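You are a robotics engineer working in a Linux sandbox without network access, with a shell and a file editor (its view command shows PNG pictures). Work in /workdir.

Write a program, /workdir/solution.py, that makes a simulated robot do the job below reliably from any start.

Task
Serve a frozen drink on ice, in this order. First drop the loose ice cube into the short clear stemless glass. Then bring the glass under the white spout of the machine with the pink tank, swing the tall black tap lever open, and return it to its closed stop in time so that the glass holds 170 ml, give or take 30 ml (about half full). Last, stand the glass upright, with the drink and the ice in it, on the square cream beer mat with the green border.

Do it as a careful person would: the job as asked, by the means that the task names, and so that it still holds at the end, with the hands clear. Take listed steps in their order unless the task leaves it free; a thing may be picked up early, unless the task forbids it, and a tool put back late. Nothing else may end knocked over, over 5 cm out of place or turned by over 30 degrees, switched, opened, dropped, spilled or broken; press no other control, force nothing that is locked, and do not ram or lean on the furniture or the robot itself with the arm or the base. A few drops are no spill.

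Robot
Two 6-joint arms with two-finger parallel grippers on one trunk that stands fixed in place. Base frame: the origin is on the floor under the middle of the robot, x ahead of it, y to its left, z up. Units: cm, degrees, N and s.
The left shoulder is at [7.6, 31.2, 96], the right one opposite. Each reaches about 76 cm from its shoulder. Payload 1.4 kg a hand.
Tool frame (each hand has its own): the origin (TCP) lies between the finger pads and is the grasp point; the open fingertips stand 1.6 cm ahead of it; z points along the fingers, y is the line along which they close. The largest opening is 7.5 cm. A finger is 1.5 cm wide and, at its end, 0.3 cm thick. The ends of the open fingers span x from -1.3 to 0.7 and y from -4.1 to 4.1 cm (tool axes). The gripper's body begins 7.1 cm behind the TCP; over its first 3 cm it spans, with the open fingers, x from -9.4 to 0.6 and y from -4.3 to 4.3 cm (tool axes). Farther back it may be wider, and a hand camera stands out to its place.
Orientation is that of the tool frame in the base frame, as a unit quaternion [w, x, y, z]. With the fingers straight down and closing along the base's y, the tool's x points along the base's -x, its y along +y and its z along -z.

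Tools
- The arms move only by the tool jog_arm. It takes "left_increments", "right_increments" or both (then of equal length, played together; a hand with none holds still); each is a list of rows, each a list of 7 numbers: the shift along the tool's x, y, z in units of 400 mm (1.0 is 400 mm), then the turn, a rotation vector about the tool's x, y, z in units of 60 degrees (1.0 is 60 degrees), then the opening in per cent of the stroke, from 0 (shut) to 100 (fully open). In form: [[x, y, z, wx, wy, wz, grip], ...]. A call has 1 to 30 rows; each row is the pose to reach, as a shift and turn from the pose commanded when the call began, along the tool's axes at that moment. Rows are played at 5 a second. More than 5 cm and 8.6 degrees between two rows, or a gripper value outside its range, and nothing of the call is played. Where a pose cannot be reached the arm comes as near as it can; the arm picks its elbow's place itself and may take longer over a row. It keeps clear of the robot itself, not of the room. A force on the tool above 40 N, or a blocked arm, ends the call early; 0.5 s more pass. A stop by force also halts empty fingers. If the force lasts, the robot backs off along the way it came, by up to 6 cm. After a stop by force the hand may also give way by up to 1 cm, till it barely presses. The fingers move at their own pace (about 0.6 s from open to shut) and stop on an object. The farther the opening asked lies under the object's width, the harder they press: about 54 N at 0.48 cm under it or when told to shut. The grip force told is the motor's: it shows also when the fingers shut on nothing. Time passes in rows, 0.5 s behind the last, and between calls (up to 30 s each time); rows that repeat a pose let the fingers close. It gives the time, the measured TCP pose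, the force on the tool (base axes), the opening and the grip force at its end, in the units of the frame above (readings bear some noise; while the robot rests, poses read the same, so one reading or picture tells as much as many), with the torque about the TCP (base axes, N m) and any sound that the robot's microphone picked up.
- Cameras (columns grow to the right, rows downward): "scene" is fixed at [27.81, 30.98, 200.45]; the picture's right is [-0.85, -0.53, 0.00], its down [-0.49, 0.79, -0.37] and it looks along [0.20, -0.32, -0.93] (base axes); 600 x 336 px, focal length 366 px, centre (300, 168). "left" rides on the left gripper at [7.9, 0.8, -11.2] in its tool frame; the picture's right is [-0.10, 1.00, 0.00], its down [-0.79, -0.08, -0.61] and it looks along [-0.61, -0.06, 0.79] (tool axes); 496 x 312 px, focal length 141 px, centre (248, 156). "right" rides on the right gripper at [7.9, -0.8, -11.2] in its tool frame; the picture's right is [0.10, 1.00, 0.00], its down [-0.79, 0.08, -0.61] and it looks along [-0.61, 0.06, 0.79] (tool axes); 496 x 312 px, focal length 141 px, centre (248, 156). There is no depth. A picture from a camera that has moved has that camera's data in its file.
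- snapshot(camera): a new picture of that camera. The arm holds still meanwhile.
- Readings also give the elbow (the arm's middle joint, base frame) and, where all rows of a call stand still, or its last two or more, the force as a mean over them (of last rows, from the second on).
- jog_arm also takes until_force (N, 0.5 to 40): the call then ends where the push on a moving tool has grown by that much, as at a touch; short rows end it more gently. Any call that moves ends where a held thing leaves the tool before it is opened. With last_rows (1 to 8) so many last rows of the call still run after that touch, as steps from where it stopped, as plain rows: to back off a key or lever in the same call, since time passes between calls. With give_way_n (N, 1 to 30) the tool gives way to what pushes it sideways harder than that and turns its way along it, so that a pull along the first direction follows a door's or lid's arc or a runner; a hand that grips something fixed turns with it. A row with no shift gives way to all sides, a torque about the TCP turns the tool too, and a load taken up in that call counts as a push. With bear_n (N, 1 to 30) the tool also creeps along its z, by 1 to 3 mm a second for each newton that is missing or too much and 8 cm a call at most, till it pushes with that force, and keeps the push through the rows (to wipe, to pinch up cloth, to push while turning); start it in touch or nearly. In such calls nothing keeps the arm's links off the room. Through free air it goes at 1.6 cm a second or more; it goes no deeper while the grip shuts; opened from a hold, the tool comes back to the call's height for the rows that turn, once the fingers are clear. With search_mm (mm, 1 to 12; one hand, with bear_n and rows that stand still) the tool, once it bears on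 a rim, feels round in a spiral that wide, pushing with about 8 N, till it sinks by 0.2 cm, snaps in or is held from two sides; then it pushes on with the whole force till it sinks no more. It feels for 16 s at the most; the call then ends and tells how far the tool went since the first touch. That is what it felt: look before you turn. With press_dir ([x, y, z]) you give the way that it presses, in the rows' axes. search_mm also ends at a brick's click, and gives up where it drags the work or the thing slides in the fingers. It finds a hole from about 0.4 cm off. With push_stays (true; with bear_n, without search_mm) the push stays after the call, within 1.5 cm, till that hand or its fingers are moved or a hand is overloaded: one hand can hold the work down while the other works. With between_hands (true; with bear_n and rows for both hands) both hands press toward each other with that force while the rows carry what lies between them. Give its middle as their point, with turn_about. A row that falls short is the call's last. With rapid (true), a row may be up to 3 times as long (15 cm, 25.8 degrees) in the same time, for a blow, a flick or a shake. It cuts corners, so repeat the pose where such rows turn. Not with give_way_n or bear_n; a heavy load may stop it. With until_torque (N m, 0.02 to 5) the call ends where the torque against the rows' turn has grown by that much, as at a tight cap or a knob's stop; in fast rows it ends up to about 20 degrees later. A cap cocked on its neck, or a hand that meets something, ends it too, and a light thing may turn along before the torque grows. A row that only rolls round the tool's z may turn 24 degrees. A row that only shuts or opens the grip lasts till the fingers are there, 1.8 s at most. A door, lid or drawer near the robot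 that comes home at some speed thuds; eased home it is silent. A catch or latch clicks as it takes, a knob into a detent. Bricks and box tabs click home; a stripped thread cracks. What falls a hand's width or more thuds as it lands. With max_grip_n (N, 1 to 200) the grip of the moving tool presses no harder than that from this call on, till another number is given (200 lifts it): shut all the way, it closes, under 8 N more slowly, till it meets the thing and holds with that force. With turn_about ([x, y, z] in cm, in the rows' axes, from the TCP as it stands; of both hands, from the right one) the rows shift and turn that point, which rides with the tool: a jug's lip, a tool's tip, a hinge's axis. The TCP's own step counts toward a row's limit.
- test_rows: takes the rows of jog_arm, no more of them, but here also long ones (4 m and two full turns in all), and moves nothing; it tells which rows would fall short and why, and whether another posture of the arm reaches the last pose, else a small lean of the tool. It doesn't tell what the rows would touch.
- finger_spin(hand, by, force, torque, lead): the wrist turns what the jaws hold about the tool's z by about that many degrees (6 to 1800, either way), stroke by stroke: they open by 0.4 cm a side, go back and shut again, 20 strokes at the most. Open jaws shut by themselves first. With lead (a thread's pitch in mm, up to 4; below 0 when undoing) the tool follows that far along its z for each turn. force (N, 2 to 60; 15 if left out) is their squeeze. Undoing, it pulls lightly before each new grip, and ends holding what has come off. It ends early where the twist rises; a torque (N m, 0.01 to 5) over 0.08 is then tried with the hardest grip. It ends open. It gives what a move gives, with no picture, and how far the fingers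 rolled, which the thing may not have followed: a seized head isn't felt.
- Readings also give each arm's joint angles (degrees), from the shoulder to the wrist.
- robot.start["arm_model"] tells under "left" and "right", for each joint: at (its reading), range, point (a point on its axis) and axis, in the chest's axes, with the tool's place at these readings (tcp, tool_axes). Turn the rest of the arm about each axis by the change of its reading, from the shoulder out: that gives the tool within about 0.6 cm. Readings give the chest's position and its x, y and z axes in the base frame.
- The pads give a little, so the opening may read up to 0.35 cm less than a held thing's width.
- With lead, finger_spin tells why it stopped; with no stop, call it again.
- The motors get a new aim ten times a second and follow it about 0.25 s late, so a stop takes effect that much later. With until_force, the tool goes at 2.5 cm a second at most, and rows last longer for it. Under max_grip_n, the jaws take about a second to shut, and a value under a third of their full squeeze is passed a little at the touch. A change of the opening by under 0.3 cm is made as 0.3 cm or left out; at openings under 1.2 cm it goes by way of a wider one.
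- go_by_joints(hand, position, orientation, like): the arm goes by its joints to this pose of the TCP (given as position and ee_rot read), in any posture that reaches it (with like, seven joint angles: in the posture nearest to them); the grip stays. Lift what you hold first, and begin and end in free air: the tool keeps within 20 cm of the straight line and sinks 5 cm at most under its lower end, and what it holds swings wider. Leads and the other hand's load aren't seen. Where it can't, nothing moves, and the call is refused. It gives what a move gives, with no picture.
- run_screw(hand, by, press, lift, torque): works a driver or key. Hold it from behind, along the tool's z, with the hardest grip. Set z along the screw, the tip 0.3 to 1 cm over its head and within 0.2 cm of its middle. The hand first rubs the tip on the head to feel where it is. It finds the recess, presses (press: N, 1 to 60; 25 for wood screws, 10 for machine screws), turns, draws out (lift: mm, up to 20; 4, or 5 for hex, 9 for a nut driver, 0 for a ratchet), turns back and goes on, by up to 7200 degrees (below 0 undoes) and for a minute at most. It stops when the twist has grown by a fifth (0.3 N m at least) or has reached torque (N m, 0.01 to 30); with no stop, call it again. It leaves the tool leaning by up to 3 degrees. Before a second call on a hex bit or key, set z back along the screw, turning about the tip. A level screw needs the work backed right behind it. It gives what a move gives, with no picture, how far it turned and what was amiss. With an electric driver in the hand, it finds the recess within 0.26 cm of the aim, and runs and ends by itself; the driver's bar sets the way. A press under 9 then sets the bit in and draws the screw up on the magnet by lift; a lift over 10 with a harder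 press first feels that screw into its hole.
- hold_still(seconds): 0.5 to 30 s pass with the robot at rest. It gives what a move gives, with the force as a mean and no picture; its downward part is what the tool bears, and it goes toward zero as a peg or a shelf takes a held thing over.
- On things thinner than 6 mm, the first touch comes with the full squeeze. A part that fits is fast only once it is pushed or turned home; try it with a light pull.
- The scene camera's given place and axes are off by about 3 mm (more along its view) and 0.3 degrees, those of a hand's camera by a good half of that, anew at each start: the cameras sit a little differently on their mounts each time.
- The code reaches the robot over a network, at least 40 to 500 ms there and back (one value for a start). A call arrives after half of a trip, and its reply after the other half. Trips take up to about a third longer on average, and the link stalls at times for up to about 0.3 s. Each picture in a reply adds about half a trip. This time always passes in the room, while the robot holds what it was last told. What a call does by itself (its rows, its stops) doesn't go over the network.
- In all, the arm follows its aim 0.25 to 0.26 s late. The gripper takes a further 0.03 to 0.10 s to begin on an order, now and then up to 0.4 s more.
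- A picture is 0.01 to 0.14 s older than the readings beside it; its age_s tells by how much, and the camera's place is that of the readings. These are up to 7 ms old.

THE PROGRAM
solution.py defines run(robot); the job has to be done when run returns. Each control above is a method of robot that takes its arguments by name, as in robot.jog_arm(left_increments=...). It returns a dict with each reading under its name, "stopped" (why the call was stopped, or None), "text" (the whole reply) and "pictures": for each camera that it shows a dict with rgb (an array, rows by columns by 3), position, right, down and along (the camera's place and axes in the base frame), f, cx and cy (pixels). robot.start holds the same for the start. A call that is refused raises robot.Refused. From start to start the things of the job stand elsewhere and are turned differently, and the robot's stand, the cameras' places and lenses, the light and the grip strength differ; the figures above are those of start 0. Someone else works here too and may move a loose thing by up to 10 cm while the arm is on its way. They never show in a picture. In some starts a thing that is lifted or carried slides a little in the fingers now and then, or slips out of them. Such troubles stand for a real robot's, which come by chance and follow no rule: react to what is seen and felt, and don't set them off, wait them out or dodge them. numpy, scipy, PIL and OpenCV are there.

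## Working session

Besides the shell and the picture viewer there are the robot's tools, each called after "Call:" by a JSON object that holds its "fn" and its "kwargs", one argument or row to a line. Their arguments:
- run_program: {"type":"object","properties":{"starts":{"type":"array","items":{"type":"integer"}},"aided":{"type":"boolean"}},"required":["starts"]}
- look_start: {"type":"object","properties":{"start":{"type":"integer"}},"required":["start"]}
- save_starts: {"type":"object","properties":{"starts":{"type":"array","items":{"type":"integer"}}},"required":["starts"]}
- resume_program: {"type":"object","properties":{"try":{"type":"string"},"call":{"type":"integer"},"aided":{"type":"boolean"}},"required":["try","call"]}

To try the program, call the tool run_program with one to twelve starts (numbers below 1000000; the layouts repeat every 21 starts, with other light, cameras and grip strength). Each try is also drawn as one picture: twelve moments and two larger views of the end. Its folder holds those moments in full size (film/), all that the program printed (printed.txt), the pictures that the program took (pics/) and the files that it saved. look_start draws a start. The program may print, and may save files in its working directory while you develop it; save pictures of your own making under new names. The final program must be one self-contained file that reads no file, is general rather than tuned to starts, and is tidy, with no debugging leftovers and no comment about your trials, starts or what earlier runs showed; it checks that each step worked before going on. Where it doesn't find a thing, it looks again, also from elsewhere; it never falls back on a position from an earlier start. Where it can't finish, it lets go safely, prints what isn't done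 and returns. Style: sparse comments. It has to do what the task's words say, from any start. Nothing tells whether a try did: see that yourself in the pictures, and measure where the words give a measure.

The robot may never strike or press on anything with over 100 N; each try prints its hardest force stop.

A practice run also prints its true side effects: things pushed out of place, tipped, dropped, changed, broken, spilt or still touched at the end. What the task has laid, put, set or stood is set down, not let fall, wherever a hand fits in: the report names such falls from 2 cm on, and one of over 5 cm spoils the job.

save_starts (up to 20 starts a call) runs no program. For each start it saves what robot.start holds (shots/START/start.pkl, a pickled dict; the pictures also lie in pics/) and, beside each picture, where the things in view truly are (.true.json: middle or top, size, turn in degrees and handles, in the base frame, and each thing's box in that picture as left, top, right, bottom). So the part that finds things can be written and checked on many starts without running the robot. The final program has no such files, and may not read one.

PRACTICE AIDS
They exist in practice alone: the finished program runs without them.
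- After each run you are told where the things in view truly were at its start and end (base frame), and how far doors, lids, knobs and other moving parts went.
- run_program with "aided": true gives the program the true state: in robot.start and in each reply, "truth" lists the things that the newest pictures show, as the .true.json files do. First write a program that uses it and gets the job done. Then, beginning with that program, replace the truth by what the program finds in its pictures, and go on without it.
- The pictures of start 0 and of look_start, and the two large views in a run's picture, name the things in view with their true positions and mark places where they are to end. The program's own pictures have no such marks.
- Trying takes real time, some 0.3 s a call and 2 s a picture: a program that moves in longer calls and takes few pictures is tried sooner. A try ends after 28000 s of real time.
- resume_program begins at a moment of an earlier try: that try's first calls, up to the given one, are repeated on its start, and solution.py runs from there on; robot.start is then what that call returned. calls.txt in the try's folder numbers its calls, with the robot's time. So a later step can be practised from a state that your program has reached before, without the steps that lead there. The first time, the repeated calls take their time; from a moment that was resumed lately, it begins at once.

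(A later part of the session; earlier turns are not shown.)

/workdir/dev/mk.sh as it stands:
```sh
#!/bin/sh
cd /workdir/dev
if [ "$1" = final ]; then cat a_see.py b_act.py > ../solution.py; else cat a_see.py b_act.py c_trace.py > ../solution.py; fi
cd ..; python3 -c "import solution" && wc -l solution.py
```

Call:
{"fn": "run_program", "kwargs": {
  "starts": [105,106,107,108,109,110,111]
}}

```text
start 105: the program ran to its end; ended at 364 s after 214 calls; force stops 0; side effects: none; picture: runs/023_start105/film.png
truly, at the start (base frame, cm): ice cube middle [46.6, 26.1, 91.2], turned -70.0 degrees; juice glass middle [54.0, -4.7, 94.6], turned -44.0 degrees; beer mat middle [61.4, 15.0, 90.1], turned 112.0 degrees; finished riesling bottle middle [55.0, 50.0, 105.1], turned -90.0 degrees; tongs middle [55.5, 70.3, 91.5], turned 100.0 degrees; wine valve stopper middle [59.7, 38.0, 91.5], turned 90.0 degrees; frozen drink machine chill switch middle [66.3, -31.5, 109.4], turned to -20.0 degrees (shut -20.0, open 20.0); frozen drink machine stir switch middle [66.3, -16.5, 109.4], turned to -20.0 degrees (shut -20.0, open 20.0); wine valve stopper middle [69.7, 38.0, 91.5], turned 90.0 degrees; wine dispenser red wine button middle [67.3, -50.5, 113.8], slid to -0.0 (shut 0.0, open 0.3); cutlery cabinet top drawer middle [65.4, 77.5, 74.4], slid to 0.0 (shut 0.0, open 38.0); cup cabinet top drawer middle [63.5, -60.0, 69.2], slid to 0.0 (shut 0.0, open 38.0); frozen drink tap middle [59.2, -24.0, 126.5], turned to -0.0 degrees (shut 0.0, open 35.0)
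truly, at the end (base frame, cm): juice glass middle [61.6, 14.9, 94.8], turned -24.0 degrees; beer mat middle [61.4, 15.0, 90.1], turned 112.0 degrees; finished riesling bottle middle [55.0, 50.0, 105.1], turned -90.0 degrees; frozen drink tap middle [59.2, -24.0, 126.5], turned to -0.0 degrees (shut 0.0, open 35.0); frozen drink machine chill switch middle [66.3, -31.5, 109.4], turned to -20.0 degrees (shut -20.0, open 20.0); wine valve stopper middle [59.7, 38.0, 91.5], turned 90.0 degrees; frozen drink machine stir switch middle [66.3, -16.5, 109.4], turned to -20.0 degrees (shut -20.0, open 20.0); wine dispenser red wine button middle [67.3, -50.5, 113.8], slid to -0.0 (shut 0.0, open 0.3); wine valve stopper middle [69.7, 38.0, 91.5], turned 90.0 degrees
truly, parts that move: frozen drink machine chill switch turns from -20 (shut) to 20 (open) degrees: -20 at the start, -20 to -20 on the way, -20 at the end; frozen drink machine stir switch turns from -20 (shut) to 20 (open) degrees: -20 at the start, -20 to -20 on the way, -20 at the end; wine dispenser red wine button slides from 0 (shut) to 3 (open) mm: -0 at the start, -0 to -0 on the way, -0 at the end; cutlery cabinet top drawer slides from 0 (shut) to 380 (open) mm: 0 at the start, 0 to 0 on the way, 0 at the end; cup cabinet top drawer slides from 0 (shut) to 380 (open) mm: 0 at the start, 0 to 0 on the way, 0 at the end; frozen drink tap turns from 0 (shut) to 35 (open) degrees: -0 at the start, -0 to 31.1 on the way, -0 at the end; wine vacuum pump head slides from 0 (shut) to 40 (open) mm: 0.2 at the start, 0.2 to 0.2 on the way, 0.2 at the end; wine dispenser size dial turns from 0 (shut) to 120 (open) degrees: 60 at the start, 60 to 60 on the way, 60 at the end
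Setback: the ice cube is not to be seen
Served about 177 ml on ice.

start 106: the program ran to its end; ended at 493 s after 290 calls; force stops 0; side effects: none; picture: runs/023_start106/film.png
truly, at the start (base frame, cm): ice cube middle [64.6, 20.6, 91.2], turned -109.0 degrees; juice glass middle [69.3, -12.5, 94.6], turned -59.0 degrees; beer mat middle [60.4, 3.4, 90.1], turned -115.0 degrees; finished riesling bottle middle [55.0, 40.0, 105.1], turned -90.0 degrees; wine valve stopper middle [62.1, 28.0, 91.5], turned 90.0 degrees; wine valve stopper middle [72.1, 28.0, 91.5], turned 90.0 degrees; tongs middle [55.5, 60.3, 91.5], turned 100.0 degrees; frozen drink machine stir switch middle [66.3, -26.5, 109.4], turned to -20.0 degrees (shut -20.0, open 20.0); lid middle [55.0, 40.0, 119.5], turned -90.0 degrees; frozen drink tap middle [59.2, -34.0, 126.5], turned to -0.0 degrees (shut 0.0, open 35.0); mixer cabinet left door middle [48.9, 23.7, 47.0], turned to 0.0 degrees (shut 0.0, open 100.0); mixer cabinet right door middle [48.9, -18.7, 47.0], turned to 0.0 degrees (shut 0.0, open 100.0)
truly, at the end (base frame, cm): juice glass middle [60.7, 3.9, 94.8], turned -39.0 degrees; beer mat middle [60.6, 3.5, 90.1], turned -115.0 degrees; lid middle [55.0, 40.0, 119.5], turned -90.0 degrees; finished riesling bottle middle [55.0, 40.0, 105.1], turned -90.0 degrees; frozen drink tap middle [59.2, -34.0, 126.5], turned to -0.0 degrees (shut 0.0, open 35.0); frozen drink machine stir switch middle [66.3, -26.5, 109.4], turned to -20.0 degrees (shut -20.0, open 20.0); wine valve stopper middle [62.1, 28.0, 91.5], turned 90.0 degrees; tongs middle [55.5, 60.3, 91.5], turned 100.0 degrees; wine valve stopper middle [72.1, 28.0, 91.5], turned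 90.0 degrees; wine dispenser red wine button middle [67.3, -60.5, 113.8], slid to -0.0 (shut 0.0, open 0.3)
truly, parts that move: frozen drink machine stir switch turns from -20 (shut) to 20 (open) degrees: -20 at the start, -20 to -20 on the way, -20 at the end; frozen drink tap turns from 0 (shut) to 35 (open) degrees: -0 at the start, -0 to 28.1 on the way, -0 at the end; mixer cabinet left door turns from 0 (shut) to 100 (open) degrees: 0 at the start, 0 to 0 on the way, 0 at the end; mixer cabinet right door turns from 0 (shut) to 100 (open) degrees: 0 at the start, 0 to 0 on the way, 0 at the end; wine dispenser red wine button slides from 0 (shut) to 3 (open) mm: -0 at the start, -0 to -0 on the way, -0 at the end; frozen drink machine chill switch turns from -20 (shut) to 20 (open) degrees: -20 at the start, -20 to -20 on the way, -20 at the end; soda carbonator head slides from 0 (shut) to 40 (open) mm: 1.2 at the start, 1.2 to 1.2 on the way, 1.2 at the end; wine vacuum pump head slides from 0 (shut) to 40 (open) mm: 0.2 at the start, 0.2 to 0.2 on the way, 0.2 at the end
Setback: the right arm stopped in row 6 (right hand): the held thing left the tool; the commanded pose is now the measured one
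Setback: the right arm stopped in row 7 (right hand): the held thing left the tool; the commanded pose is now the measured one
Setback: the glass is not full enough
Setback: the right arm stopped in row 9 (right hand): the held thing left the tool; the commanded pose is now the measured one
Served about 168 ml on ice.

start 107: the program ran to its end; ended at 427 s after 259 calls; force stops 0; side effects: juice glass tipped; spilled 163 ml or g; something was spilt; picture: runs/023_start107/film.png
truly, at the start (base frame, cm): ice cube middle [50.9, 15.0, 91.2], turned 158.0 degrees; juice glass middle [49.6, -3.6, 94.6], turned -113.0 degrees; beer mat middle [60.9, 14.2, 90.1], turned 58.0 degrees; wine valve stopper middle [48.4, 33.0, 91.5], turned 90.0 degrees; wine valve stopper middle [58.4, 33.0, 91.5], turned 90.0 degrees; finished riesling bottle middle [55.0, 45.0, 105.1], turned -90.0 degrees; lid middle [55.0, 45.0, 119.5], turned -90.0 degrees; tongs middle [55.5, 65.3, 91.5], turned 100.0 degrees; mixer cabinet left door middle [48.9, 28.7, 47.0], turned to 0.0 degrees (shut 0.0, open 100.0); frozen drink tap middle [59.2, -29.0, 126.5], turned to -0.0 degrees (shut 0.0, open 35.0)
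truly, at the end (base frame, cm): juice glass middle [64.8, -13.4, 93.7], turned 23.0 degrees; wine valve stopper middle [48.4, 33.0, 91.5], turned 90.0 degrees; finished riesling bottle middle [55.0, 45.0, 105.1], turned -90.0 degrees; lid middle [55.0, 45.0, 119.5], turned -90.0 degrees; frozen drink tap middle [59.2, -29.0, 126.5], turned to -0.0 degrees (shut 0.0, open 35.0); wine valve stopper middle [58.4, 33.0, 91.5], turned 90.0 degrees; wine dispenser red wine button middle [67.3, -55.5, 113.8], slid to -0.0 (shut 0.0, open 0.3); glass froster frost button middle [74.4, 41.0, 115.2], slid to -0.0 (shut 0.0, open 0.3); tongs middle [55.5, 65.3, 91.5], turned 100.0 degrees
truly, parts that move: mixer cabinet left door turns from 0 (shut) to 100 (open) degrees: 0 at the start, 0 to 0 on the way, 0 at the end; frozen drink tap turns from 0 (shut) to 35 (open) degrees: -0 at the start, -0 to 29.9 on the way, -0 at the end; glass froster frost button slides from 0 (shut) to 3 (open) mm: -0 at the start, -0 to -0 on the way, -0 at the end; frozen drink machine chill switch turns from -20 (shut) to 20 (open) degrees: -20 at the start, -20 to -20 on the way, -20 at the end; frozen drink machine stir switch turns from -20 (shut) to 20 (open) degrees: -20 at the start, -20 to -20 on the way, -20 at the end; soda carbonator head slides from 0 (shut) to 40 (open) mm: 1.2 at the start, 1.2 to 1.3 on the way, 1.3 at the end; wine dispenser red wine button slides from 0 (shut) to 3 (open) mm: -0 at the start, -0 to -0 on the way, -0 at the end; soda carbonator gas button slides from 0 (shut) to 3 (open) mm: -0 at the start, -0 to -0 on the way, -0 at the end
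Setback: the right arm stopped in row 4 (right hand): the held thing left the tool; the commanded pose is now the measured one
Setback: the right arm stopped in row 12 (right hand): the held thing left the tool; the commanded pose is now the measured one
Setback: the glass is not where it was
Setback: the right arm stopped in row 8 (right hand): the held thing left the tool; the commanded pose is now the measured one
Setback: the glass is not where it was
Setback: the glass is not to be seen
Not done: stand the glass on the mat

start 108: the program ran to its end; ended at 290 s after 147 calls; force stops 0; side effects: none; picture: runs/023_start108/film.png
truly, at the start (base frame, cm): ice cube middle [48.5, 15.5, 91.2], turned -65.0 degrees; juice glass middle [49.6, 3.8, 94.6], turned 86.0 degrees; beer mat middle [64.8, 1.0, 90.1], turned 44.0 degrees; wine valve stopper middle [66.0, 37.4, 91.5], turned 90.0 degrees; finished riesling bottle middle [55.0, 55.0, 105.1], turned -90.0 degrees; frozen drink machine chill switch middle [66.3, -26.5, 109.4], turned to -20.0 degrees (shut -20.0, open 20.0); frozen drink machine stir switch middle [66.3, -11.5, 109.4], turned to -20.0 degrees (shut -20.0, open 20.0); cup cabinet top drawer middle [63.5, -55.0, 69.2], slid to 0.0 (shut 0.0, open 38.0); wine dispenser red wine button middle [67.3, -45.5, 113.8], slid to -0.0 (shut 0.0, open 0.3); mixer cabinet left door middle [48.9, 38.7, 47.0], turned to 0.0 degrees (shut 0.0, open 100.0); frozen drink tap middle [59.2, -19.0, 126.5], turned to -0.0 degrees (shut 0.0, open 35.0)
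truly, at the end (base frame, cm): juice glass middle [65.6, 1.3, 94.8], turned 76.0 degrees; beer mat middle [65.4, 1.3, 90.1], turned 44.0 degrees; wine valve stopper middle [56.0, 37.4, 91.5], turned 90.0 degrees; finished riesling bottle middle [55.0, 55.0, 105.1], turned -90.0 degrees; frozen drink machine chill switch middle [66.3, -26.5, 109.4], turned to -20.0 degrees (shut -20.0, open 20.0); frozen drink tap middle [59.2, -19.0, 126.5], turned to -0.0 degrees (shut 0.0, open 35.0); wine dispenser red wine button middle [67.3, -45.5, 113.8], slid to -0.0 (shut 0.0, open 0.3); wine valve stopper middle [66.0, 37.4, 91.5], turned 90.0 degrees; frozen drink machine stir switch middle [66.3, -11.5, 109.4], turned to -20.0 degrees (shut -20.0, open 20.0); wine dispenser size dial middle [66.2, -62.0, 118.5], turned to 60.0 degrees (shut 0.0, open 120.0)
truly, parts that move: frozen drink machine chill switch turns from -20 (shut) to 20 (open) degrees: -20 at the start, -20 to -20 on the way, -20 at the end; frozen drink machine stir switch turns from -20 (shut) to 20 (open) degrees: -20 at the start, -20 to -20 on the way, -20 at the end; cup cabinet top drawer slides from 0 (shut) to 380 (open) mm: 0 at the start, 0 to 0 on the way, 0 at the end; wine dispenser red wine button slides from 0 (shut) to 3 (open) mm: -0 at the start, -0 to -0 on the way, -0 at the end; mixer cabinet left door turns from 0 (shut) to 100 (open) degrees: 0 at the start, 0 to 0 on the way, 0 at the end; frozen drink tap turns from 0 (shut) to 35 (open) degrees: -0 at the start, -0 to 31.7 on the way, -0 at the end; wine dispenser size dial turns from 0 (shut) to 120 (open) degrees: 60 at the start, 60 to 60 on the way, 60 at the end; soda carbonator head slides from 0 (shut) to 40 (open)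 mm: 1.2 at the start, 1.2 to 1.2 on the way, 1.2 at the end
Served about 175 ml on ice.

start 109: the program ran to its end; ended at 325 s after 176 calls; force stops 0; side effects: none; picture: runs/023_start109/film.png
truly, at the start (base frame, cm): ice cube middle [62.6, 27.1, 91.2], turned 142.0 degrees; juice glass middle [55.1, 15.5, 94.6], turned -145.0 degrees; beer mat middle [69.4, 18.1, 90.1], turned 105.0 degrees; wine valve stopper middle [60.1, 43.0, 91.5], turned 90.0 degrees; finished riesling bottle middle [55.0, 55.0, 105.1], turned -90.0 degrees; wine valve stopper middle [70.1, 43.0, 91.5], turned 90.0 degrees; frozen drink machine chill switch middle [66.3, -26.5, 109.4], turned to -20.0 degrees (shut -20.0, open 20.0); frozen drink machine stir switch middle [66.3, -11.5, 109.4], turned to -20.0 degrees (shut -20.0, open 20.0); cup cabinet top drawer middle [63.5, -55.0, 69.2], slid to 0.0 (shut 0.0, open 38.0); lid middle [55.0, 55.0, 119.5], turned -90.0 degrees; mixer cabinet left door middle [48.9, 38.7, 47.0], turned to 0.0 degrees (shut 0.0, open 100.0); frozen drink tap middle [59.2, -19.0, 126.5], turned to -0.0 degrees (shut 0.0, open 35.0)
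truly, at the end (base frame, cm): juice glass middle [70.0, 17.9, 94.8], turned -133.0 degrees; beer mat middle [69.6, 18.0, 90.1], turned 106.0 degrees; lid middle [55.0, 55.0, 119.5], turned -90.0 degrees; finished riesling bottle middle [55.0, 55.0, 105.1], turned -90.0 degrees; frozen drink tap middle [59.2, -19.0, 126.5], turned to -0.0 degrees (shut 0.0, open 35.0); frozen drink machine chill switch middle [66.3, -26.5, 109.4], turned to -20.0 degrees (shut -20.0, open 20.0); wine dispenser red wine button middle [67.3, -45.5, 113.8], slid to -0.0 (shut 0.0, open 0.3); frozen drink machine stir switch middle [66.3, -11.5, 109.4], turned to -20.0 degrees (shut -20.0, open 20.0); wine valve stopper middle [70.1, 43.0, 91.5], turned 90.0 degrees
truly, parts that move: frozen drink machine chill switch turns from -20 (shut) to 20 (open) degrees: -20 at the start, -20 to -20 on the way, -20 at the end; frozen drink machine stir switch turns from -20 (shut) to 20 (open) degrees: -20 at the start, -20 to -20 on the way, -20 at the end; cup cabinet top drawer slides from 0 (shut) to 380 (open) mm: 0 at the start, 0 to 0 on the way, 0 at the end; mixer cabinet left door turns from 0 (shut) to 100 (open) degrees: 0 at the start, 0 to 0 on the way, 0 at the end; frozen drink tap turns from 0 (shut) to 35 (open) degrees: -0 at the start, -0 to 30.8 on the way, -0 at the end; wine dispenser size dial turns from 0 (shut) to 120 (open) degrees: 60 at the start, 60 to 60 on the way, 60 at the end; wine dispenser red wine button slides from 0 (shut) to 3 (open) mm: -0 at the start, -0 to -0 on the way, -0 at the end; glass froster frost button slides from 0 (shut) to 3 (open) mm: -0 at the start, -0 to -0 on the way, -0 at the end
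Served about 152 ml on ice.

start 110: the program ran to its end; ended at 355 s after 212 calls; force stops 0; side effects: none; picture: runs/023_start110/film.png
truly, at the start (base frame, cm): ice cube middle [62.7, 31.4, 91.2], turned -81.0 degrees; juice glass middle [65.2, -4.3, 94.6], turned 149.0 degrees; beer mat middle [57.5, 22.4, 90.1], turned -73.0 degrees; wine valve stopper middle [56.0, 41.1, 91.5], turned 90.0 degrees; finished riesling bottle middle [55.0, 50.0, 105.1], turned -90.0 degrees; wine valve stopper middle [66.0, 41.1, 91.5], turned 90.0 degrees; tongs middle [55.5, 70.3, 91.5], turned 100.0 degrees; cup cabinet top drawer middle [63.5, -60.0, 69.2], slid to 0.0 (shut 0.0, open 38.0); frozen drink tap middle [59.2, -24.0, 126.5], turned to -0.0 degrees (shut 0.0, open 35.0); mixer cabinet left door middle [48.9, 33.7, 47.0], turned to 0.0 degrees (shut 0.0, open 100.0)
truly, at the end (base frame, cm): juice glass middle [57.5, 22.4, 94.8], turned -177.0 degrees; beer mat middle [57.7, 22.4, 90.1], turned -73.0 degrees; lid middle [55.0, 50.0, 119.5], turned -90.0 degrees; finished riesling bottle middle [55.0, 50.0, 105.1], turned -90.0 degrees; wine valve stopper middle [56.0, 41.1, 91.5], turned 90.0 degrees; frozen drink tap middle [59.2, -24.0, 126.5], turned to -0.0 degrees (shut 0.0, open 35.0); frozen drink machine chill switch middle [66.3, -31.5, 109.4], turned to -20.0 degrees (shut -20.0, open 20.0); frozen drink machine stir switch middle [66.3, -16.5, 109.4], turned to -20.0 degrees (shut -20.0, open 20.0); wine dispenser red wine button middle [67.3, -50.5, 113.8], slid to -0.0 (shut 0.0, open 0.3); wine valve stopper middle [66.0, 41.1, 91.5], turned 90.0 degrees
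truly, parts that move: cup cabinet top drawer slides from 0 (shut) to 380 (open) mm: 0 at the start, 0 to 0 on the way, 0 at the end; frozen drink tap turns from 0 (shut) to 35 (open) degrees: -0 at the start, -0 to 35 on the way, -0 at the end; mixer cabinet left door turns from 0 (shut) to 100 (open) degrees: 0 at the start, 0 to 0 on the way, 0 at the end; frozen drink machine chill switch turns from -20 (shut) to 20 (open) degrees: -20 at the start, -20 to -20 on the way, -20 at the end; frozen drink machine stir switch turns from -20 (shut) to 20 (open) degrees: -20 at the start, -20 to -20 on the way, -20 at the end; wine dispenser red wine button slides from 0 (shut) to 3 (open) mm: -0 at the start, -0 to -0 on the way, -0 at the end; soda carbonator head slides from 0 (shut) to 40 (open) mm: 1.2 at the start, 1.2 to 1.2 on the way, 1.2 at the end; soda carbonator gas button slides from 0 (shut) to 3 (open) mm: -0 at the start, -0 to -0 on the way, -0 at the end
Served about 170 ml on ice.

start 111: the program ran to its end; ended at 328 s after 168 calls; force stops 0; side effects: none; picture: runs/023_start111/film.png
truly, at the start (base frame, cm): ice cube middle [54.1, 10.6, 91.2], turned 45.0 degrees; juice glass middle [54.8, 3.1, 94.6], turned -91.0 degrees; beer mat middle [67.7, 10.6, 90.1], turned -89.0 degrees; wine valve stopper middle [56.0, 28.4, 91.5], turned 90.0 degrees; finished riesling bottle middle [55.0, 45.0, 105.1], turned -90.0 degrees; wine valve stopper middle [66.0, 28.4, 91.5], turned 90.0 degrees; frozen drink machine chill switch middle [66.3, -36.5, 109.4], turned to -20.0 degrees (shut -20.0, open 20.0); frozen drink machine stir switch middle [66.3, -21.5, 109.4], turned to -20.0 degrees (shut -20.0, open 20.0);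 lid middle [55.0, 45.0, 119.5], turned -90.0 degrees; tongs middle [55.5, 65.3, 91.5], turned 100.0 degrees; mixer cabinet left door middle [48.9, 28.7, 47.0], turned to 0.0 degrees (shut 0.0, open 100.0); frozen drink tap middle [59.2, -29.0, 126.5], turned to -0.0 degrees (shut 0.0, open 35.0)
truly, at the end (base frame, cm): juice glass middle [68.0, 10.1, 94.8], turned -79.0 degrees; beer mat middle [67.8, 10.6, 90.1], turned -89.0 degrees; finished riesling bottle middle [55.0, 45.0, 105.1], turned -90.0 degrees; lid middle [55.0, 45.0, 119.5], turned -90.0 degrees; wine valve stopper middle [56.0, 28.4, 91.5], turned 90.0 degrees; frozen drink tap middle [59.2, -29.0, 126.5], turned to -0.0 degrees (shut 0.0, open 35.0); frozen drink machine chill switch middle [66.3, -36.5, 109.4], turned to -20.0 degrees (shut -20.0, open 20.0); frozen drink machine stir switch middle [66.3, -21.5, 109.4], turned to -20.0 degrees (shut -20.0, open 20.0); wine valve stopper middle [66.0, 28.4, 91.5], turned 90.0 degrees; wine dispenser red wine button middle [67.3, -55.5, 113.8], slid to -0.0 (shut 0.0, open 0.3)
truly, parts that move: frozen drink machine chill switch turns from -20 (shut) to 20 (open) degrees: -20 at the start, -20 to -20 on the way, -20 at the end; frozen drink machine stir switch turns from -20 (shut) to 20 (open) degrees: -20 at the start, -20 to -20 on the way, -20 at the end; mixer cabinet left door turns from 0 (shut) to 100 (open) degrees: 0 at the start, 0 to 0 on the way, 0 at the end; frozen drink tap turns from 0 (shut) to 35 (open) degrees: -0 at the start, -0 to 35 on the way, -0 at the end; wine dispenser red wine button slides from 0 (shut) to 3 (open) mm: -0 at the start, -0 to -0 on the way, -0 at the end; soda carbonator head slides from 0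 (shut) to 40 (open) mm: 1.2 at the start, 1.2 to 1.2 on the way, 1.2 at the end; glass froster frost button slides from 0 (shut) to 3 (open) mm: -0 at the start, -0 to -0 on the way, -0 at the end; wine vacuum pump head slides from 0 (shut) to 40 (open) mm: 0.2 at the start, 0.2 to 0.2 on the way, 0.2 at the end
Served about 173 ml on ice.
```

View /workdir/runs/023_start107/film.png

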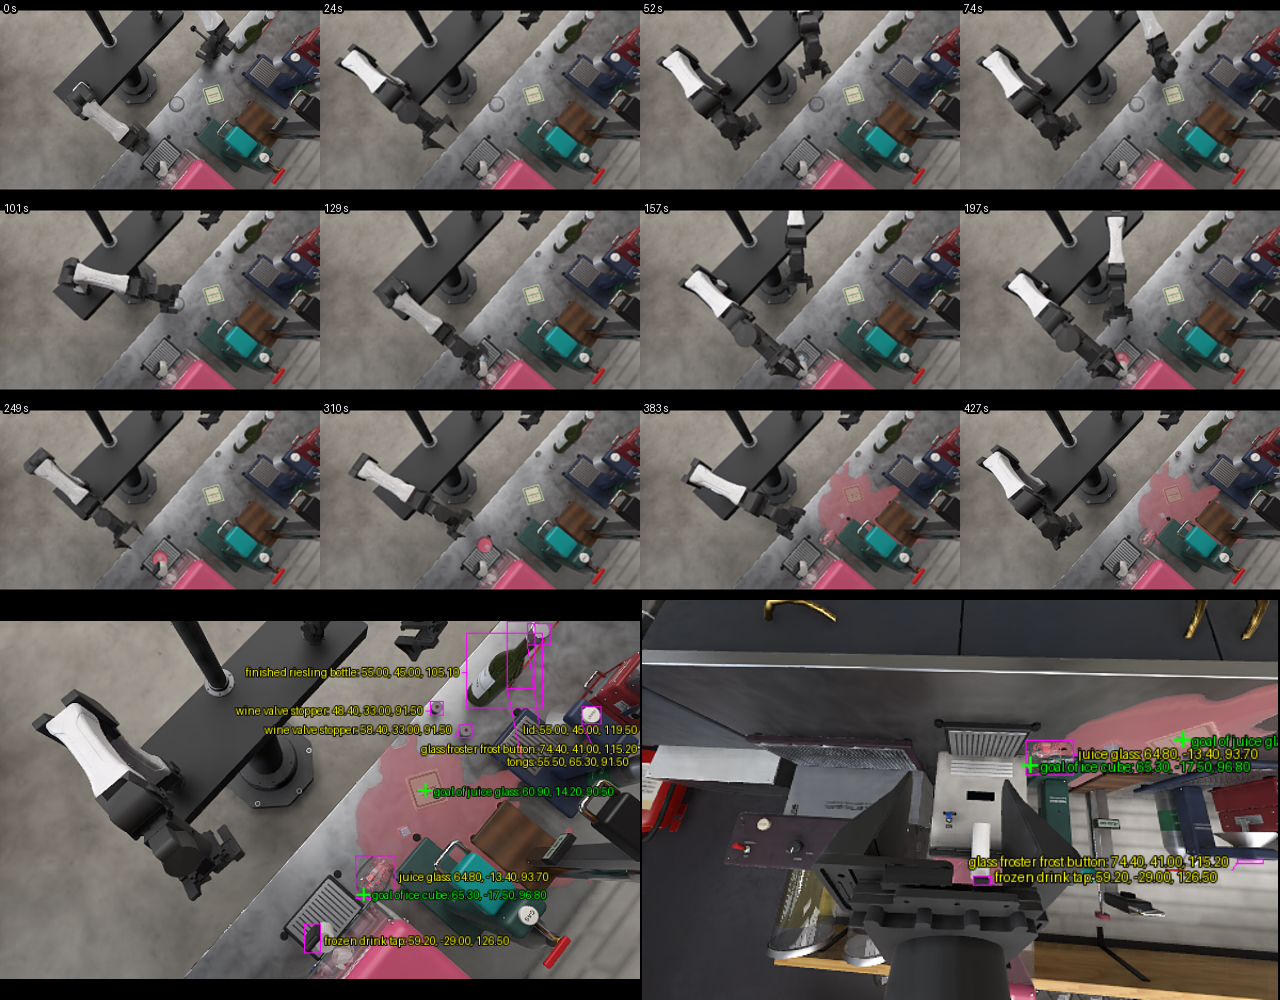

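```bash
cd /workdir/runs/023_start107 && ls . pics | head -100; wc calls.txt; sed -n 1,300p calls.txt | cut -c1-200 | grep -n -i -E "stop|left the" | head; tail -130 calls.txt | cut -c1-160
```

```text
.:
calls.txt
film
film.png
pics
printed.txt
solution.py

pics:
000_left.json
000_left.png
000_right.json
000_right.png
000_scene.json
000_scene.png
006_left.json
006_left.png
012_right.json
012_right.png
016_right.json
016_right.png
020_right.json
020_right.png
025_left.json
025_left.png
030_right.json
030_right.png
035_left.json
035_left.png
039_left.json
039_left.png
043_left.json
043_left.png
048_left.json
048_left.png
059_left.json
059_left.png
066_left.json
066_left.png
071_right.json
071_right.png
075_right.json
075_right.png
095_right.json
095_right.png
100_right.json
100_right.png
110_left.json
110_left.png
111_left.json
111_left.png
116_left.json
116_left.png
118_left.json
118_left.png
120_left.json
120_left.png
122_left.json
122_left.png
124_left.json
124_left.png
127_left.json
127_left.png
129_left.json
129_left.png
131_left.json
131_left.png
133_left.json
133_left.png
135_left.json
135_left.png
139_left.json
139_left.png
142_left.json
142_left.png
146_left.json
146_left.png
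150_left.json
150_left.png
155_left.json
155_left.png
158_left.json
158_left.png
163_right.json
163_right.png
166_right.json
166_right.png
185_left.json
185_left.png
188_left.json
188_left.png
193_right.json
193_right.png
196_right.json
196_right.png
213_left.json
213_left.png
216_left.json
216_left.png
221_right.json
 259 1036 5264 calls.txt
130 218.7 s snapshot
131 221.9 s jog_arm
132 224.2 s jog_arm
133 225.4 s hold_still
134 225.6 s snapshot
135 228.0 s jog_arm
136 229.2 s hold_still
137 229.4 s snapshot
138 231.8 s jog_arm
139 233.1 s jog_arm
140 234.6 s jog_arm
141 235.7 s jog_arm
142 236.8 s jog_arm
143 237.9 s jog_arm
144 239.2 s jog_arm
145 241.1 s jog_arm
146 243.2 s jog_arm
147 244.9 s jog_arm
148 246.8 s jog_arm
149 249.1 s jog_arm
150 251.8 s jog_arm
151 252.8 s go_by_joints
152 255.7 s jog_arm
153 256.9 s hold_still
154 257.1 s snapshot
155 259.2 s jog_arm
156 260.4 s hold_still
157 260.6 s snapshot
158 263.9 s jog_arm
159 266.0 s jog_arm
160 267.2 s hold_still
161 267.4 s snapshot
162 270.0 s jog_arm
163 271.2 s hold_still
164 271.4 s snapshot
165 273.8 s jog_arm
166 274.9 s jog_arm
167 276.4 s jog_arm
168 277.5 s jog_arm
169 279.4 s jog_arm
170 281.8 s jog_arm
171 283.3 s jog_arm
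172 287.2 s jog_arm
173 289.1 s jog_arm
174 291.4 s jog_arm
175 294.3 s jog_arm
176 295.2 s go_by_joints
177 297.1 s jog_arm
178 298.3 s hold_still
179 298.5 s snapshot
180 301.4 s jog_arm
181 302.6 s hold_still
182 302.8 s snapshot
183 306.2 s jog_arm
184 308.9 s jog_arm
185 310.1 s hold_still
186 310.3 s snapshot
187 313.5 s jog_arm
188 315.5 s jog_arm
189 316.7 s hold_still
190 316.9 s snapshot
191 319.3 s jog_arm
192 321.2 s jog_arm
193 322.4 s hold_still
194 322.6 s snapshot
195 325.4 s jog_arm
196 326.6 s hold_still
197 326.8 s snapshot
198 330.2 s jog_arm
199 332.5 s jog_arm
200 333.7 s hold_still
201 333.9 s snapshot
202 336.3 s jog_arm
203 337.5 s hold_still
204 337.7 s snapshot
205 340.1 s jog_arm
206 341.2 s jog_arm
207 342.7 s jog_arm
208 343.8 s jog_arm
209 344.9 s jog_arm
210 346.0 s jog_arm
211 347.2 s jog_arm
212 348.9 s jog_arm
213 351.1 s jog_arm
214 354.0 s jog_arm
215 355.7 s jog_arm
216 358.0 s jog_arm
217 361.0 s jog_arm
218 361.9 s go_by_joints
219 364.2 s jog_arm
220 365.4 s hold_still
221 365.6 s snapshot
222 369.8 s jog_arm
223 371.0 s hold_still
224 371.2 s snapshot
225 374.4 s jog_arm
226 375.6 s hold_still
227 375.7 s snapshot
228 379.1 s jog_arm
229 382.0 s jog_arm
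230 383.2 s hold_still
231 383.4 s snapshot
232 386.8 s jog_arm
233 389.1 s jog_arm
234 390.3 s hold_still
235 390.5 s snapshot
236 394.5 s jog_arm
237 395.7 s hold_still
238 395.9 s snapshot
239 398.7 s jog_arm
240 399.9 s hold_still
241 400.0 s snapshot
242 402.6 s jog_arm
243 403.8 s hold_still
244 404.0 s snapshot
245 406.6 s jog_arm
246 408.9 s jog_arm
247 410.1 s hold_still
248 410.2 s snapshot
249 414.2 s jog_arm
250 415.4 s hold_still
251 415.6 s snapshot
252 418.4 s jog_arm
253 419.6 s hold_still
254 419.8 s snapshot
255 422.3 s jog_arm
256 423.5 s hold_still
257 423.7 s snapshot
258 426.3 s jog_arm
259 426.5 s snapshot
```

```bash
cd /workdir && sh dev/mk.sh && cat dev/tr.sh && grep -l "held thing" runs/*/trace.txt runs/*/printed.txt | sort | uniq | head -40
```

```text
1234 solution.py
#!/bin/sh
# tr.sh run from to  (call numbers)
awk -v a=$2 -v b=${3:-9999} '{ if (match($0,/#[0-9]+/) && RSTART<=4) n=substr($0,RSTART+1,RLENGTH-1)+0; if (n>=a && n<=b) print }' /workdir/runs/$1*/trace.txt | grep -v "${4:-zzz}" | sed -e 's/  */ /g' -e 's/ None//g' -e 's/trim \[0\. 0\. 0\. 0\. 0\. 0\.\] //' -e 's/<add_ice//; s/<bring_to_spout//; s/<serve//' | cut -c1-165
runs/015_start3/printed.txt
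runs/015_start3/trace.txt
runs/020_start17/printed.txt
runs/020_start17/trace.txt
runs/022_start0/printed.txt
runs/022_start0/trace.txt
runs/023_start106/printed.txt
runs/023_start107/printed.txt
```

Call:
{"fn": "run_program", "kwargs": {
  "starts": [107,106,109],
  "aided": true
}}

```text
start 107: the program ran to its end; ended at 315 s after 185 calls; force stops 0; side effects: none; picture: runs/024_start107/film.png
truly, at the start (base frame, cm): ice cube middle [50.9, 15.0, 91.2], turned 158.0 degrees; juice glass middle [49.6, -3.6, 94.6], turned -113.0 degrees; beer mat middle [60.9, 14.2, 90.1], turned 58.0 degrees; wine valve stopper middle [48.4, 33.0, 91.5], turned 90.0 degrees; wine valve stopper middle [58.4, 33.0, 91.5], turned 90.0 degrees; finished riesling bottle middle [55.0, 45.0, 105.1], turned -90.0 degrees; lid middle [55.0, 45.0, 119.5], turned -90.0 degrees; tongs middle [55.5, 65.3, 91.5], turned 100.0 degrees; mixer cabinet left door middle [48.9, 28.7, 47.0], turned to 0.0 degrees (shut 0.0, open 100.0); frozen drink tap middle [59.2, -29.0, 126.5], turned to -0.0 degrees (shut 0.0, open 35.0)
truly, at the end (base frame, cm): juice glass middle [61.1, 13.7, 94.8], turned -95.0 degrees; beer mat middle [61.0, 14.2, 90.1], turned 58.0 degrees; wine valve stopper middle [48.4, 33.0, 91.5], turned 90.0 degrees; lid middle [55.0, 45.0, 119.5], turned -90.0 degrees; finished riesling bottle middle [55.0, 45.0, 105.1], turned -90.0 degrees; frozen drink tap middle [59.2, -29.0, 126.5], turned to -0.0 degrees (shut 0.0, open 35.0); wine valve stopper middle [58.4, 33.0, 91.5], turned 90.0 degrees; frozen drink machine chill switch middle [66.3, -36.5, 109.4], turned to -20.0 degrees (shut -20.0, open 20.0); frozen drink machine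 stir switch middle [66.3, -21.5, 109.4], turned to -20.0 degrees (shut -20.0, open 20.0); wine dispenser red wine button middle [67.3, -55.5, 113.8], slid to -0.0 (shut 0.0, open 0.3); glass froster frost button middle [74.4, 41.0, 115.2], slid to -0.0 (shut 0.0, open 0.3); tongs middle [55.5, 65.3, 91.5], turned 100.0 degrees
truly, parts that move: mixer cabinet left door turns from 0 (shut) to 100 (open) degrees: 0 at the start, 0 to 0 on the way, 0 at the end; frozen drink tap turns from 0 (shut) to 35 (open) degrees: -0 at the start, -0 to 29.9 on the way, -0 at the end; glass froster frost button slides from 0 (shut) to 3 (open) mm: -0 at the start, -0 to -0 on the way, -0 at the end; frozen drink machine chill switch turns from -20 (shut) to 20 (open) degrees: -20 at the start, -20 to -20 on the way, -20 at the end; frozen drink machine stir switch turns from -20 (shut) to 20 (open) degrees: -20 at the start, -20 to -20 on the way, -20 at the end; soda carbonator head slides from 0 (shut) to 40 (open) mm: 1.2 at the start, 1.2 to 1.2 on the way, 1.2 at the end; wine dispenser red wine button slides from 0 (shut) to 3 (open) mm: -0 at the start, -0 to -0 on the way, -0 at the end; soda carbonator gas button slides from 0 (shut) to 3 (open) mm: -0 at the start, -0 to -0 on the way, -0 at the end
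Served about 166 ml on ice.

start 106: the program ran to its end; ended at 320 s after 197 calls; force stops 0; side effects: none; picture: runs/024_start106/film.png
truly, at the start (base frame, cm): ice cube middle [64.6, 20.6, 91.2], turned -109.0 degrees; juice glass middle [69.3, -12.5, 94.6], turned -59.0 degrees; beer mat middle [60.4, 3.4, 90.1], turned -115.0 degrees; finished riesling bottle middle [55.0, 40.0, 105.1], turned -90.0 degrees; wine valve stopper middle [62.1, 28.0, 91.5], turned 90.0 degrees; wine valve stopper middle [72.1, 28.0, 91.5], turned 90.0 degrees; tongs middle [55.5, 60.3, 91.5], turned 100.0 degrees; frozen drink machine stir switch middle [66.3, -26.5, 109.4], turned to -20.0 degrees (shut -20.0, open 20.0); lid middle [55.0, 40.0, 119.5], turned -90.0 degrees; frozen drink tap middle [59.2, -34.0, 126.5], turned to -0.0 degrees (shut 0.0, open 35.0); mixer cabinet left door middle [48.9, 23.7, 47.0], turned to 0.0 degrees (shut 0.0, open 100.0); mixer cabinet right door middle [48.9, -18.7, 47.0], turned to 0.0 degrees (shut 0.0, open 100.0)
truly, at the end (base frame, cm): juice glass middle [60.9, 3.8, 94.8], turned -41.0 degrees; beer mat middle [60.6, 3.5, 90.1], turned -115.0 degrees; lid middle [55.0, 40.0, 119.5], turned -90.0 degrees; finished riesling bottle middle [55.0, 40.0, 105.1], turned -90.0 degrees; frozen drink tap middle [59.2, -34.0, 126.5], turned to -0.0 degrees (shut 0.0, open 35.0); frozen drink machine stir switch middle [66.3, -26.5, 109.4], turned to -20.0 degrees (shut -20.0, open 20.0); wine valve stopper middle [62.1, 28.0, 91.5], turned 90.0 degrees; tongs middle [55.5, 60.3, 91.5], turned 100.0 degrees; wine valve stopper middle [72.1, 28.0, 91.5], turned 90.0 degrees; wine dispenser red wine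 button middle [67.3, -60.5, 113.8], slid to -0.0 (shut 0.0, open 0.3)
truly, parts that move: frozen drink machine stir switch turns from -20 (shut) to 20 (open) degrees: -20 at the start, -20 to -20 on the way, -20 at the end; frozen drink tap turns from 0 (shut) to 35 (open) degrees: -0 at the start, -0 to 28 on the way, -0 at the end; mixer cabinet left door turns from 0 (shut) to 100 (open) degrees: 0 at the start, 0 to 0 on the way, 0 at the end; mixer cabinet right door turns from 0 (shut) to 100 (open) degrees: 0 at the start, 0 to 0 on the way, 0 at the end; wine dispenser red wine button slides from 0 (shut) to 3 (open) mm: -0 at the start, -0 to -0 on the way, -0 at the end; frozen drink machine chill switch turns from -20 (shut) to 20 (open) degrees: -20 at the start, -20 to -20 on the way, -20 at the end; soda carbonator head slides from 0 (shut) to 40 (open) mm: 1.2 at the start, 1.2 to 1.2 on the way, 1.2 at the end; wine vacuum pump head slides from 0 (shut) to 40 (open) mm: 0.2 at the start, 0.2 to 0.2 on the way, 0.2 at the end
Served about 169 ml on ice.

start 109: the program ran to its end; ended at 340 s after 183 calls; force stops 0; side effects: none; picture: runs/024_start109/film.png
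truly, at the start (base frame, cm): ice cube middle [62.6, 27.1, 91.2], turned 142.0 degrees; juice glass middle [55.1, 15.5, 94.6], turned -145.0 degrees; beer mat middle [69.4, 18.1, 90.1], turned 105.0 degrees; wine valve stopper middle [60.1, 43.0, 91.5], turned 90.0 degrees; finished riesling bottle middle [55.0, 55.0, 105.1], turned -90.0 degrees; wine valve stopper middle [70.1, 43.0, 91.5], turned 90.0 degrees; frozen drink machine chill switch middle [66.3, -26.5, 109.4], turned to -20.0 degrees (shut -20.0, open 20.0); frozen drink machine stir switch middle [66.3, -11.5, 109.4], turned to -20.0 degrees (shut -20.0, open 20.0); cup cabinet top drawer middle [63.5, -55.0, 69.2], slid to 0.0 (shut 0.0, open 38.0); lid middle [55.0, 55.0, 119.5], turned -90.0 degrees; mixer cabinet left door middle [48.9, 38.7, 47.0], turned to 0.0 degrees (shut 0.0, open 100.0); frozen drink tap middle [59.2, -19.0, 126.5], turned to -0.0 degrees (shut 0.0, open 35.0)
truly, at the end (base frame, cm): juice glass middle [69.6, 18.3, 94.8], turned -130.0 degrees; beer mat middle [69.5, 18.1, 90.1], turned 105.0 degrees; finished riesling bottle middle [55.0, 55.0, 105.1], turned -90.0 degrees; lid middle [55.0, 55.0, 119.5], turned -90.0 degrees; frozen drink tap middle [59.2, -19.0, 126.5], turned to -0.0 degrees (shut 0.0, open 35.0); frozen drink machine chill switch middle [66.3, -26.5, 109.4], turned to -20.0 degrees (shut -20.0, open 20.0); wine dispenser red wine button middle [67.3, -45.5, 113.8], slid to -0.0 (shut 0.0, open 0.3); frozen drink machine stir switch middle [66.3, -11.5, 109.4], turned to -20.0 degrees (shut -20.0, open 20.0); wine valve stopper middle [70.1, 43.0, 91.5], turned 90.0 degrees
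truly, parts that move: frozen drink machine chill switch turns from -20 (shut) to 20 (open) degrees: -20 at the start, -20 to -20 on the way, -20 at the end; frozen drink machine stir switch turns from -20 (shut) to 20 (open) degrees: -20 at the start, -20 to -20 on the way, -20 at the end; cup cabinet top drawer slides from 0 (shut) to 380 (open) mm: 0 at the start, 0 to 0 on the way, 0 at the end; mixer cabinet left door turns from 0 (shut) to 100 (open) degrees: 0 at the start, 0 to 0 on the way, 0 at the end; frozen drink tap turns from 0 (shut) to 35 (open) degrees: -0 at the start, -0 to 31.8 on the way, -0 at the end; wine dispenser size dial turns from 0 (shut) to 120 (open) degrees: 60 at the start, 60 to 60 on the way, 60 at the end; wine dispenser red wine button slides from 0 (shut) to 3 (open) mm: -0 at the start, -0 to -0 on the way, -0 at the end; glass froster frost button slides from 0 (shut) to 3 (open) mm: -0 at the start, -0 to -0 on the way, -0 at the end
Served about 171 ml on ice.
```

```bash
cd /workdir && for r in 015_start3 020_start17 022_start0; do echo == $r; n=$(grep -n STOPPED runs/$r/trace.txt | cut -d: -f1); for k in $n; do sed -n "$((k-14)),$((k+8))p" runs/$r/trace.txt | sed -e 's/  */ /g' -e 's/ None//g' | cut -c1-170; echo; done; done
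```

```text
== 015_start3
 refine 0.75 [ 61.11 -19.04 93.35]
#133 t269 r [ 61. -19. 103.4] [11.3 21.4 0.2] trim [0. 0. 0. 0. 0. 0.] w 7.5 F [-5.3, -2.1, -1.3] reach<take_glass<serve
#134 t271 r [ 61.1 -19.1 101.5] [11.2 20.8 0.2] trim [0. 0. 0. 0. 0. 0.] w 7.5 F [0.9, -0.1, 1.9] reach<take_glass<serve
#135 t272 r [ 61.2 -19.1 101. ] [11. 21. 0.2] trim [ 0.1 0. -0.5 -0.2 0.1 0.1] w 7.5 F [-5.1, -0.5, 0.8] reach<take_glass<serve
 TRUE glass [61.4, -19.0, 97.6] 0
#136 t274 r [ 61.2 -19. 100.9] [11.1 21. -0.1] trim [ 0.1 0. -0.5 -0.2 0.1 0.1] w 7.08 F [-1.4, -0.3, 0.7] grip<take_glass<serve
 TRUE cube [62.2, -19.9, 98.8] 178
 TRUE glass [61.3, -19.0, 98.6] 2
#137 t276 r [ 61.2 -19.1 102.1] [11.3 22.7 -0.1] trim [ 0.1 0. 0. -0.2 0.1 0.1] w 7.08 F [-3.7, -0.4, -7.2] reach<hold_glass<carry<serve
 TRUE cube [62.2, -19.9, 99.0] 178
 TRUE glass [61.4, -19.0, 98.8] 1
#138 t278 r [ 61.3 -19.1 102.3] [11.3 22.4 -0.1] trim [-0. 0.1 0.7 0.2 -1.3 0.1] w 7.08 F [-1.5, -0.5, -5.2] reach<hold_glass<carry<serve
 TRUE cube [59.4, -18.6, 97.8] 91
 TRUE glass [58.6, -19.1, 97.6] 0
 STOPPED stopped in row 5 (right hand): the held thing left the tool; the commanded pose is now the measured 
#139 t282 r [ 59.4 -18.9 105. ] [11.9 17.3 0. ] trim [0. 0. 0. 0. 0. 0.] w 1.28 F [-3.5, -0.2, 0.9] reach<hold_glass<carry<serve
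PRINT Setback: the right arm stopped: stopped in row 5 (right hand): the held thing left the tool; the commanded pose is now the measured one
#140 t284 r [ 59.4 -19. 105. ] [11.8 17.3 0.1] trim [0. 0. 0. 0. 0. 0.] w 7.5 F [0.1, 0.0, -0.6] grip<make_safe
#141 t287 r [ 42.5 -22.2 107.2] [11.9 29.5 0.1] trim [0. 0. 0. 0. 0. 0.] w 7.5 F [2.3, 0.0, -0.2] travel<park<make_safe
#142 t289 r [ 36.9 -33. 110.9] [-5.8 49.7 0.1] trim [0. 0. 0. 0. 0. 0.] w 7.5 F [-2.6, 1.3, -4.7] travel<park<make_safe
#144 t294 l [ 42.7 16.7 114.9] [-19.6 44.7 -0.3] trim [0. 0. 0. 0. 0. 0.] w 7.46 F [-3.2, 1.5, -4.8] travel<locate<locate_mat<serve
 #146 snap left
 look l twist [0.4 2. 0.7] rise -0.85 locate<locate_mat<serve

== 020_start17
 look r twist [ 0.9 -1.9 0.5] rise 1.20 sight_glass<bring_to_spout
 find_glass 0.60 [ 57.87 -10.93 90.39] | 0.59 [ 57.88 -10.94 90.41] (0.4s)
#61 t102 r [ 56.2 -11.8 102.6] [19.7 37.7 -0. ] trim [0. 0. 0. 0. 0. 0.] w 7.5 F [-5.4, -3.0, -1.7] travel<come_to<hover<take_glass<bring_to_spout
 #63 snap right
 look r twist [ 0.9 -1.8 0.4] rise 1.07 hover<take_glass<bring_to_spout
 refine 0.26 [ 57.87 -10.88 90.31]
#64 t107 r [ 57.9 -11. 99.3] [20.1 21.9 0. ] trim [ 0. 0. -0.5 0. 0. 0. ] w 7.5 F [1.1, 0.4, -0.3] reach<take_glass<bring_to_spout
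#65 t108 r [ 57.9 -10.9 99.7] [20.3 21.1 0.2] trim [-0.1 0.1 0.3 0.2 -0.7 0.1] w 7.5 F [3.2, 1.9, -1.1] reach<take_glass<bring_to_spout
#66 t109 r [ 58. -10.8 98.1] [20.3 19.4 0.1] trim [-0.1 0.1 -0.5 0.2 -0.7 0.1] w 7.5 F [0.6, 0.0, 1.3] reach<take_glass<bring_to_spout
 TRUE cube [57.8, -10.4, 91.7] 0
 TRUE glass [57.9, -10.6, 94.6] 0
#67 t111 r [ 58. -10.8 98.1] [20.2 19.1 0.1] trim [-0.1 0.1 -0.5 0.2 -0.7 0.1] w 6.67 F [-1.0, 0.3, 1.5] grip<take_glass<bring_to_spout
 TRUE cube [57.6, -10.2, 91.7] 0
 TRUE glass [57.6, -10.5, 94.6] 0
 STOPPED stopped in row 7 (right hand): the held thing left the tool; the commanded pose is now the measured 
#68 t114 r [ 58.1 -10.8 101.3] [20.1 19.4 0. ] trim [0. 0. 0. 0. 0. 0.] w 2.3 F [2.5, 0.5, -0.8] reach<carry<bring_to_spout
PRINT Setback: the right arm stopped in row 7 (right hand): the held thing left the tool; the commanded pose is now the measured one
#69 t116 r [ 58.2 -10.9 101.3] [20. 19.3 0.1] trim [0. 0. 0. 0. 0. 0.] w 7.5 F [0.0, 0.0, -0.3] grip<make_safe
#70 t118 r [ 46.3 -15.3 104.2] [20. 18.8 0. ] trim [0. 0. 0. 0. 0. 0.] w 7.5 F [4.9, 0.9, 0.4] travel<withdraw<park<make_safe
#71 t122 r [ 36.8 -33.2 110.8] [-6.2 49.8 -0. ] trim [0. 0. 0. 0. 0. 0.] w 7.5 F [-0.3, 2.0, -2.6] travel<park<make_safe
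#73 t126 r [ 48.5 -14.6 107.9] [19.7 40.5 0.2] trim [0. 0. 0. 0. 0. 0.] w 7.5 F [-6.1, -3.3, -4.4] travel<come_to<sight_glass<bring_to_spout
 #75 snap right
 look r twist [ 0.9 -1.9 0.5] rise 1.07 sight_glass<bring_to_spout

== 022_start0
 #58 snap right
 look r twist [ 0.9 0.9 -0.7] rise -0.13 hover<take_glass<bring_to_spout
 refine 0.26 [53.76 -4.64 90.27]
#59 t118 r [53.9 -4.5 99.4] [27.9 21.3 -0.1] trim [ 0. 0. -0.5 0. 0. 0. ] w 7.5 F [3.0, 2.7, 1.4] reach<take_glass<bring_to_spout
#60 t119 r [53.9 -4.6 99.5] [28.1 21.2 -0.1] trim [-0.1 -0. 0.1 0.2 -0.2 0.1] w 7.5 F [5.8, 3.4, -1.2] reach<take_glass<bring_to_spout
#61 t121 r [53.7 -4.6 98.2] [27.9 20.4 -0. ] trim [-0.1 -0. -0.4 0.2 -0.2 0.1] w 7.5 F [0.2, 0.1, 2.3] reach<take_glass<bring_to_spout
#62 t122 r [53.7 -4.6 97.5] [27.8 20.9 -0.1] trim [-0. -0. -0.7 -0.1 0.3 0.1] w 7.5 F [-1.4, -0.3, 2.1] reach<take_glass<bring_to_spout
#63 t123 r [53.7 -4.6 97.4] [28.4 21.1 0.1] trim [ 0. 0. -0.4 -0. 0.4 0.3] w 7.5 F [-3.4, -1.2, -0.4] reach<take_glass<bring_to_spout
#64 t124 r [53.8 -4.6 97.8] [28. 20.9 0. ] trim [ 0.2 0. -0.1 -0.1 0.3 -0. ] w 7.5 F [-4.8, -1.5, -1.3] reach<take_glass<bring_to_spout
 TRUE cube [53.5, -4.7, 91.7] 90
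 TRUE glass [53.9, -4.6, 94.6] 0
#65 t126 r [53.8 -4.6 97.8] [28.1 21.1 -0. ] trim [ 0.2 0. -0.1 -0.1 0.3 -0. ] w 6.8 F [-2.9, -1.2, 0.7] grip<take_glass<bring_to_spout
 TRUE cube [54.7, -4.7, 91.7] 90
 TRUE glass [54.2, -4.6, 94.6] 0
 STOPPED stopped in row 6 (right hand): the held thing left the tool; the commanded pose is now the measured 
#66 t129 r [ 54.1 -4.5 100.5] [28.2 21.2 0.1] trim [0. 0. 0. 0. 0. 0.] w 5.97 F [0.9, 1.1, -1.1] reach<carry<bring_to_spout
PRINT Setback: the right arm stopped in row 6 (right hand): the held thing left the tool; the commanded pose is now the measured one
 TRUE cube [54.4, -4.9, 92.7] 91
 TRUE glass [53.9, -4.8, 95.6] 1
#67 t130 r [ 53.9 -4.6 101.5] [28. 22.4 -0. ] trim [0. 0. 0. 0. 0. 0.] w 5.97 F [-0.9, -1.0, -4.0] make_safe
 TRUE cube [54.8, -4.7, 91.7] 89
 TRUE glass [54.2, -4.6, 94.6] 1
#68 t133 r [ 54. -4.5 100.5] [28.1 20. 0.1] trim [0. 0. 0. 0. 0. 0.] w 5.97 F [0.7, 0.4, 1.8] set_down<make_safe
```

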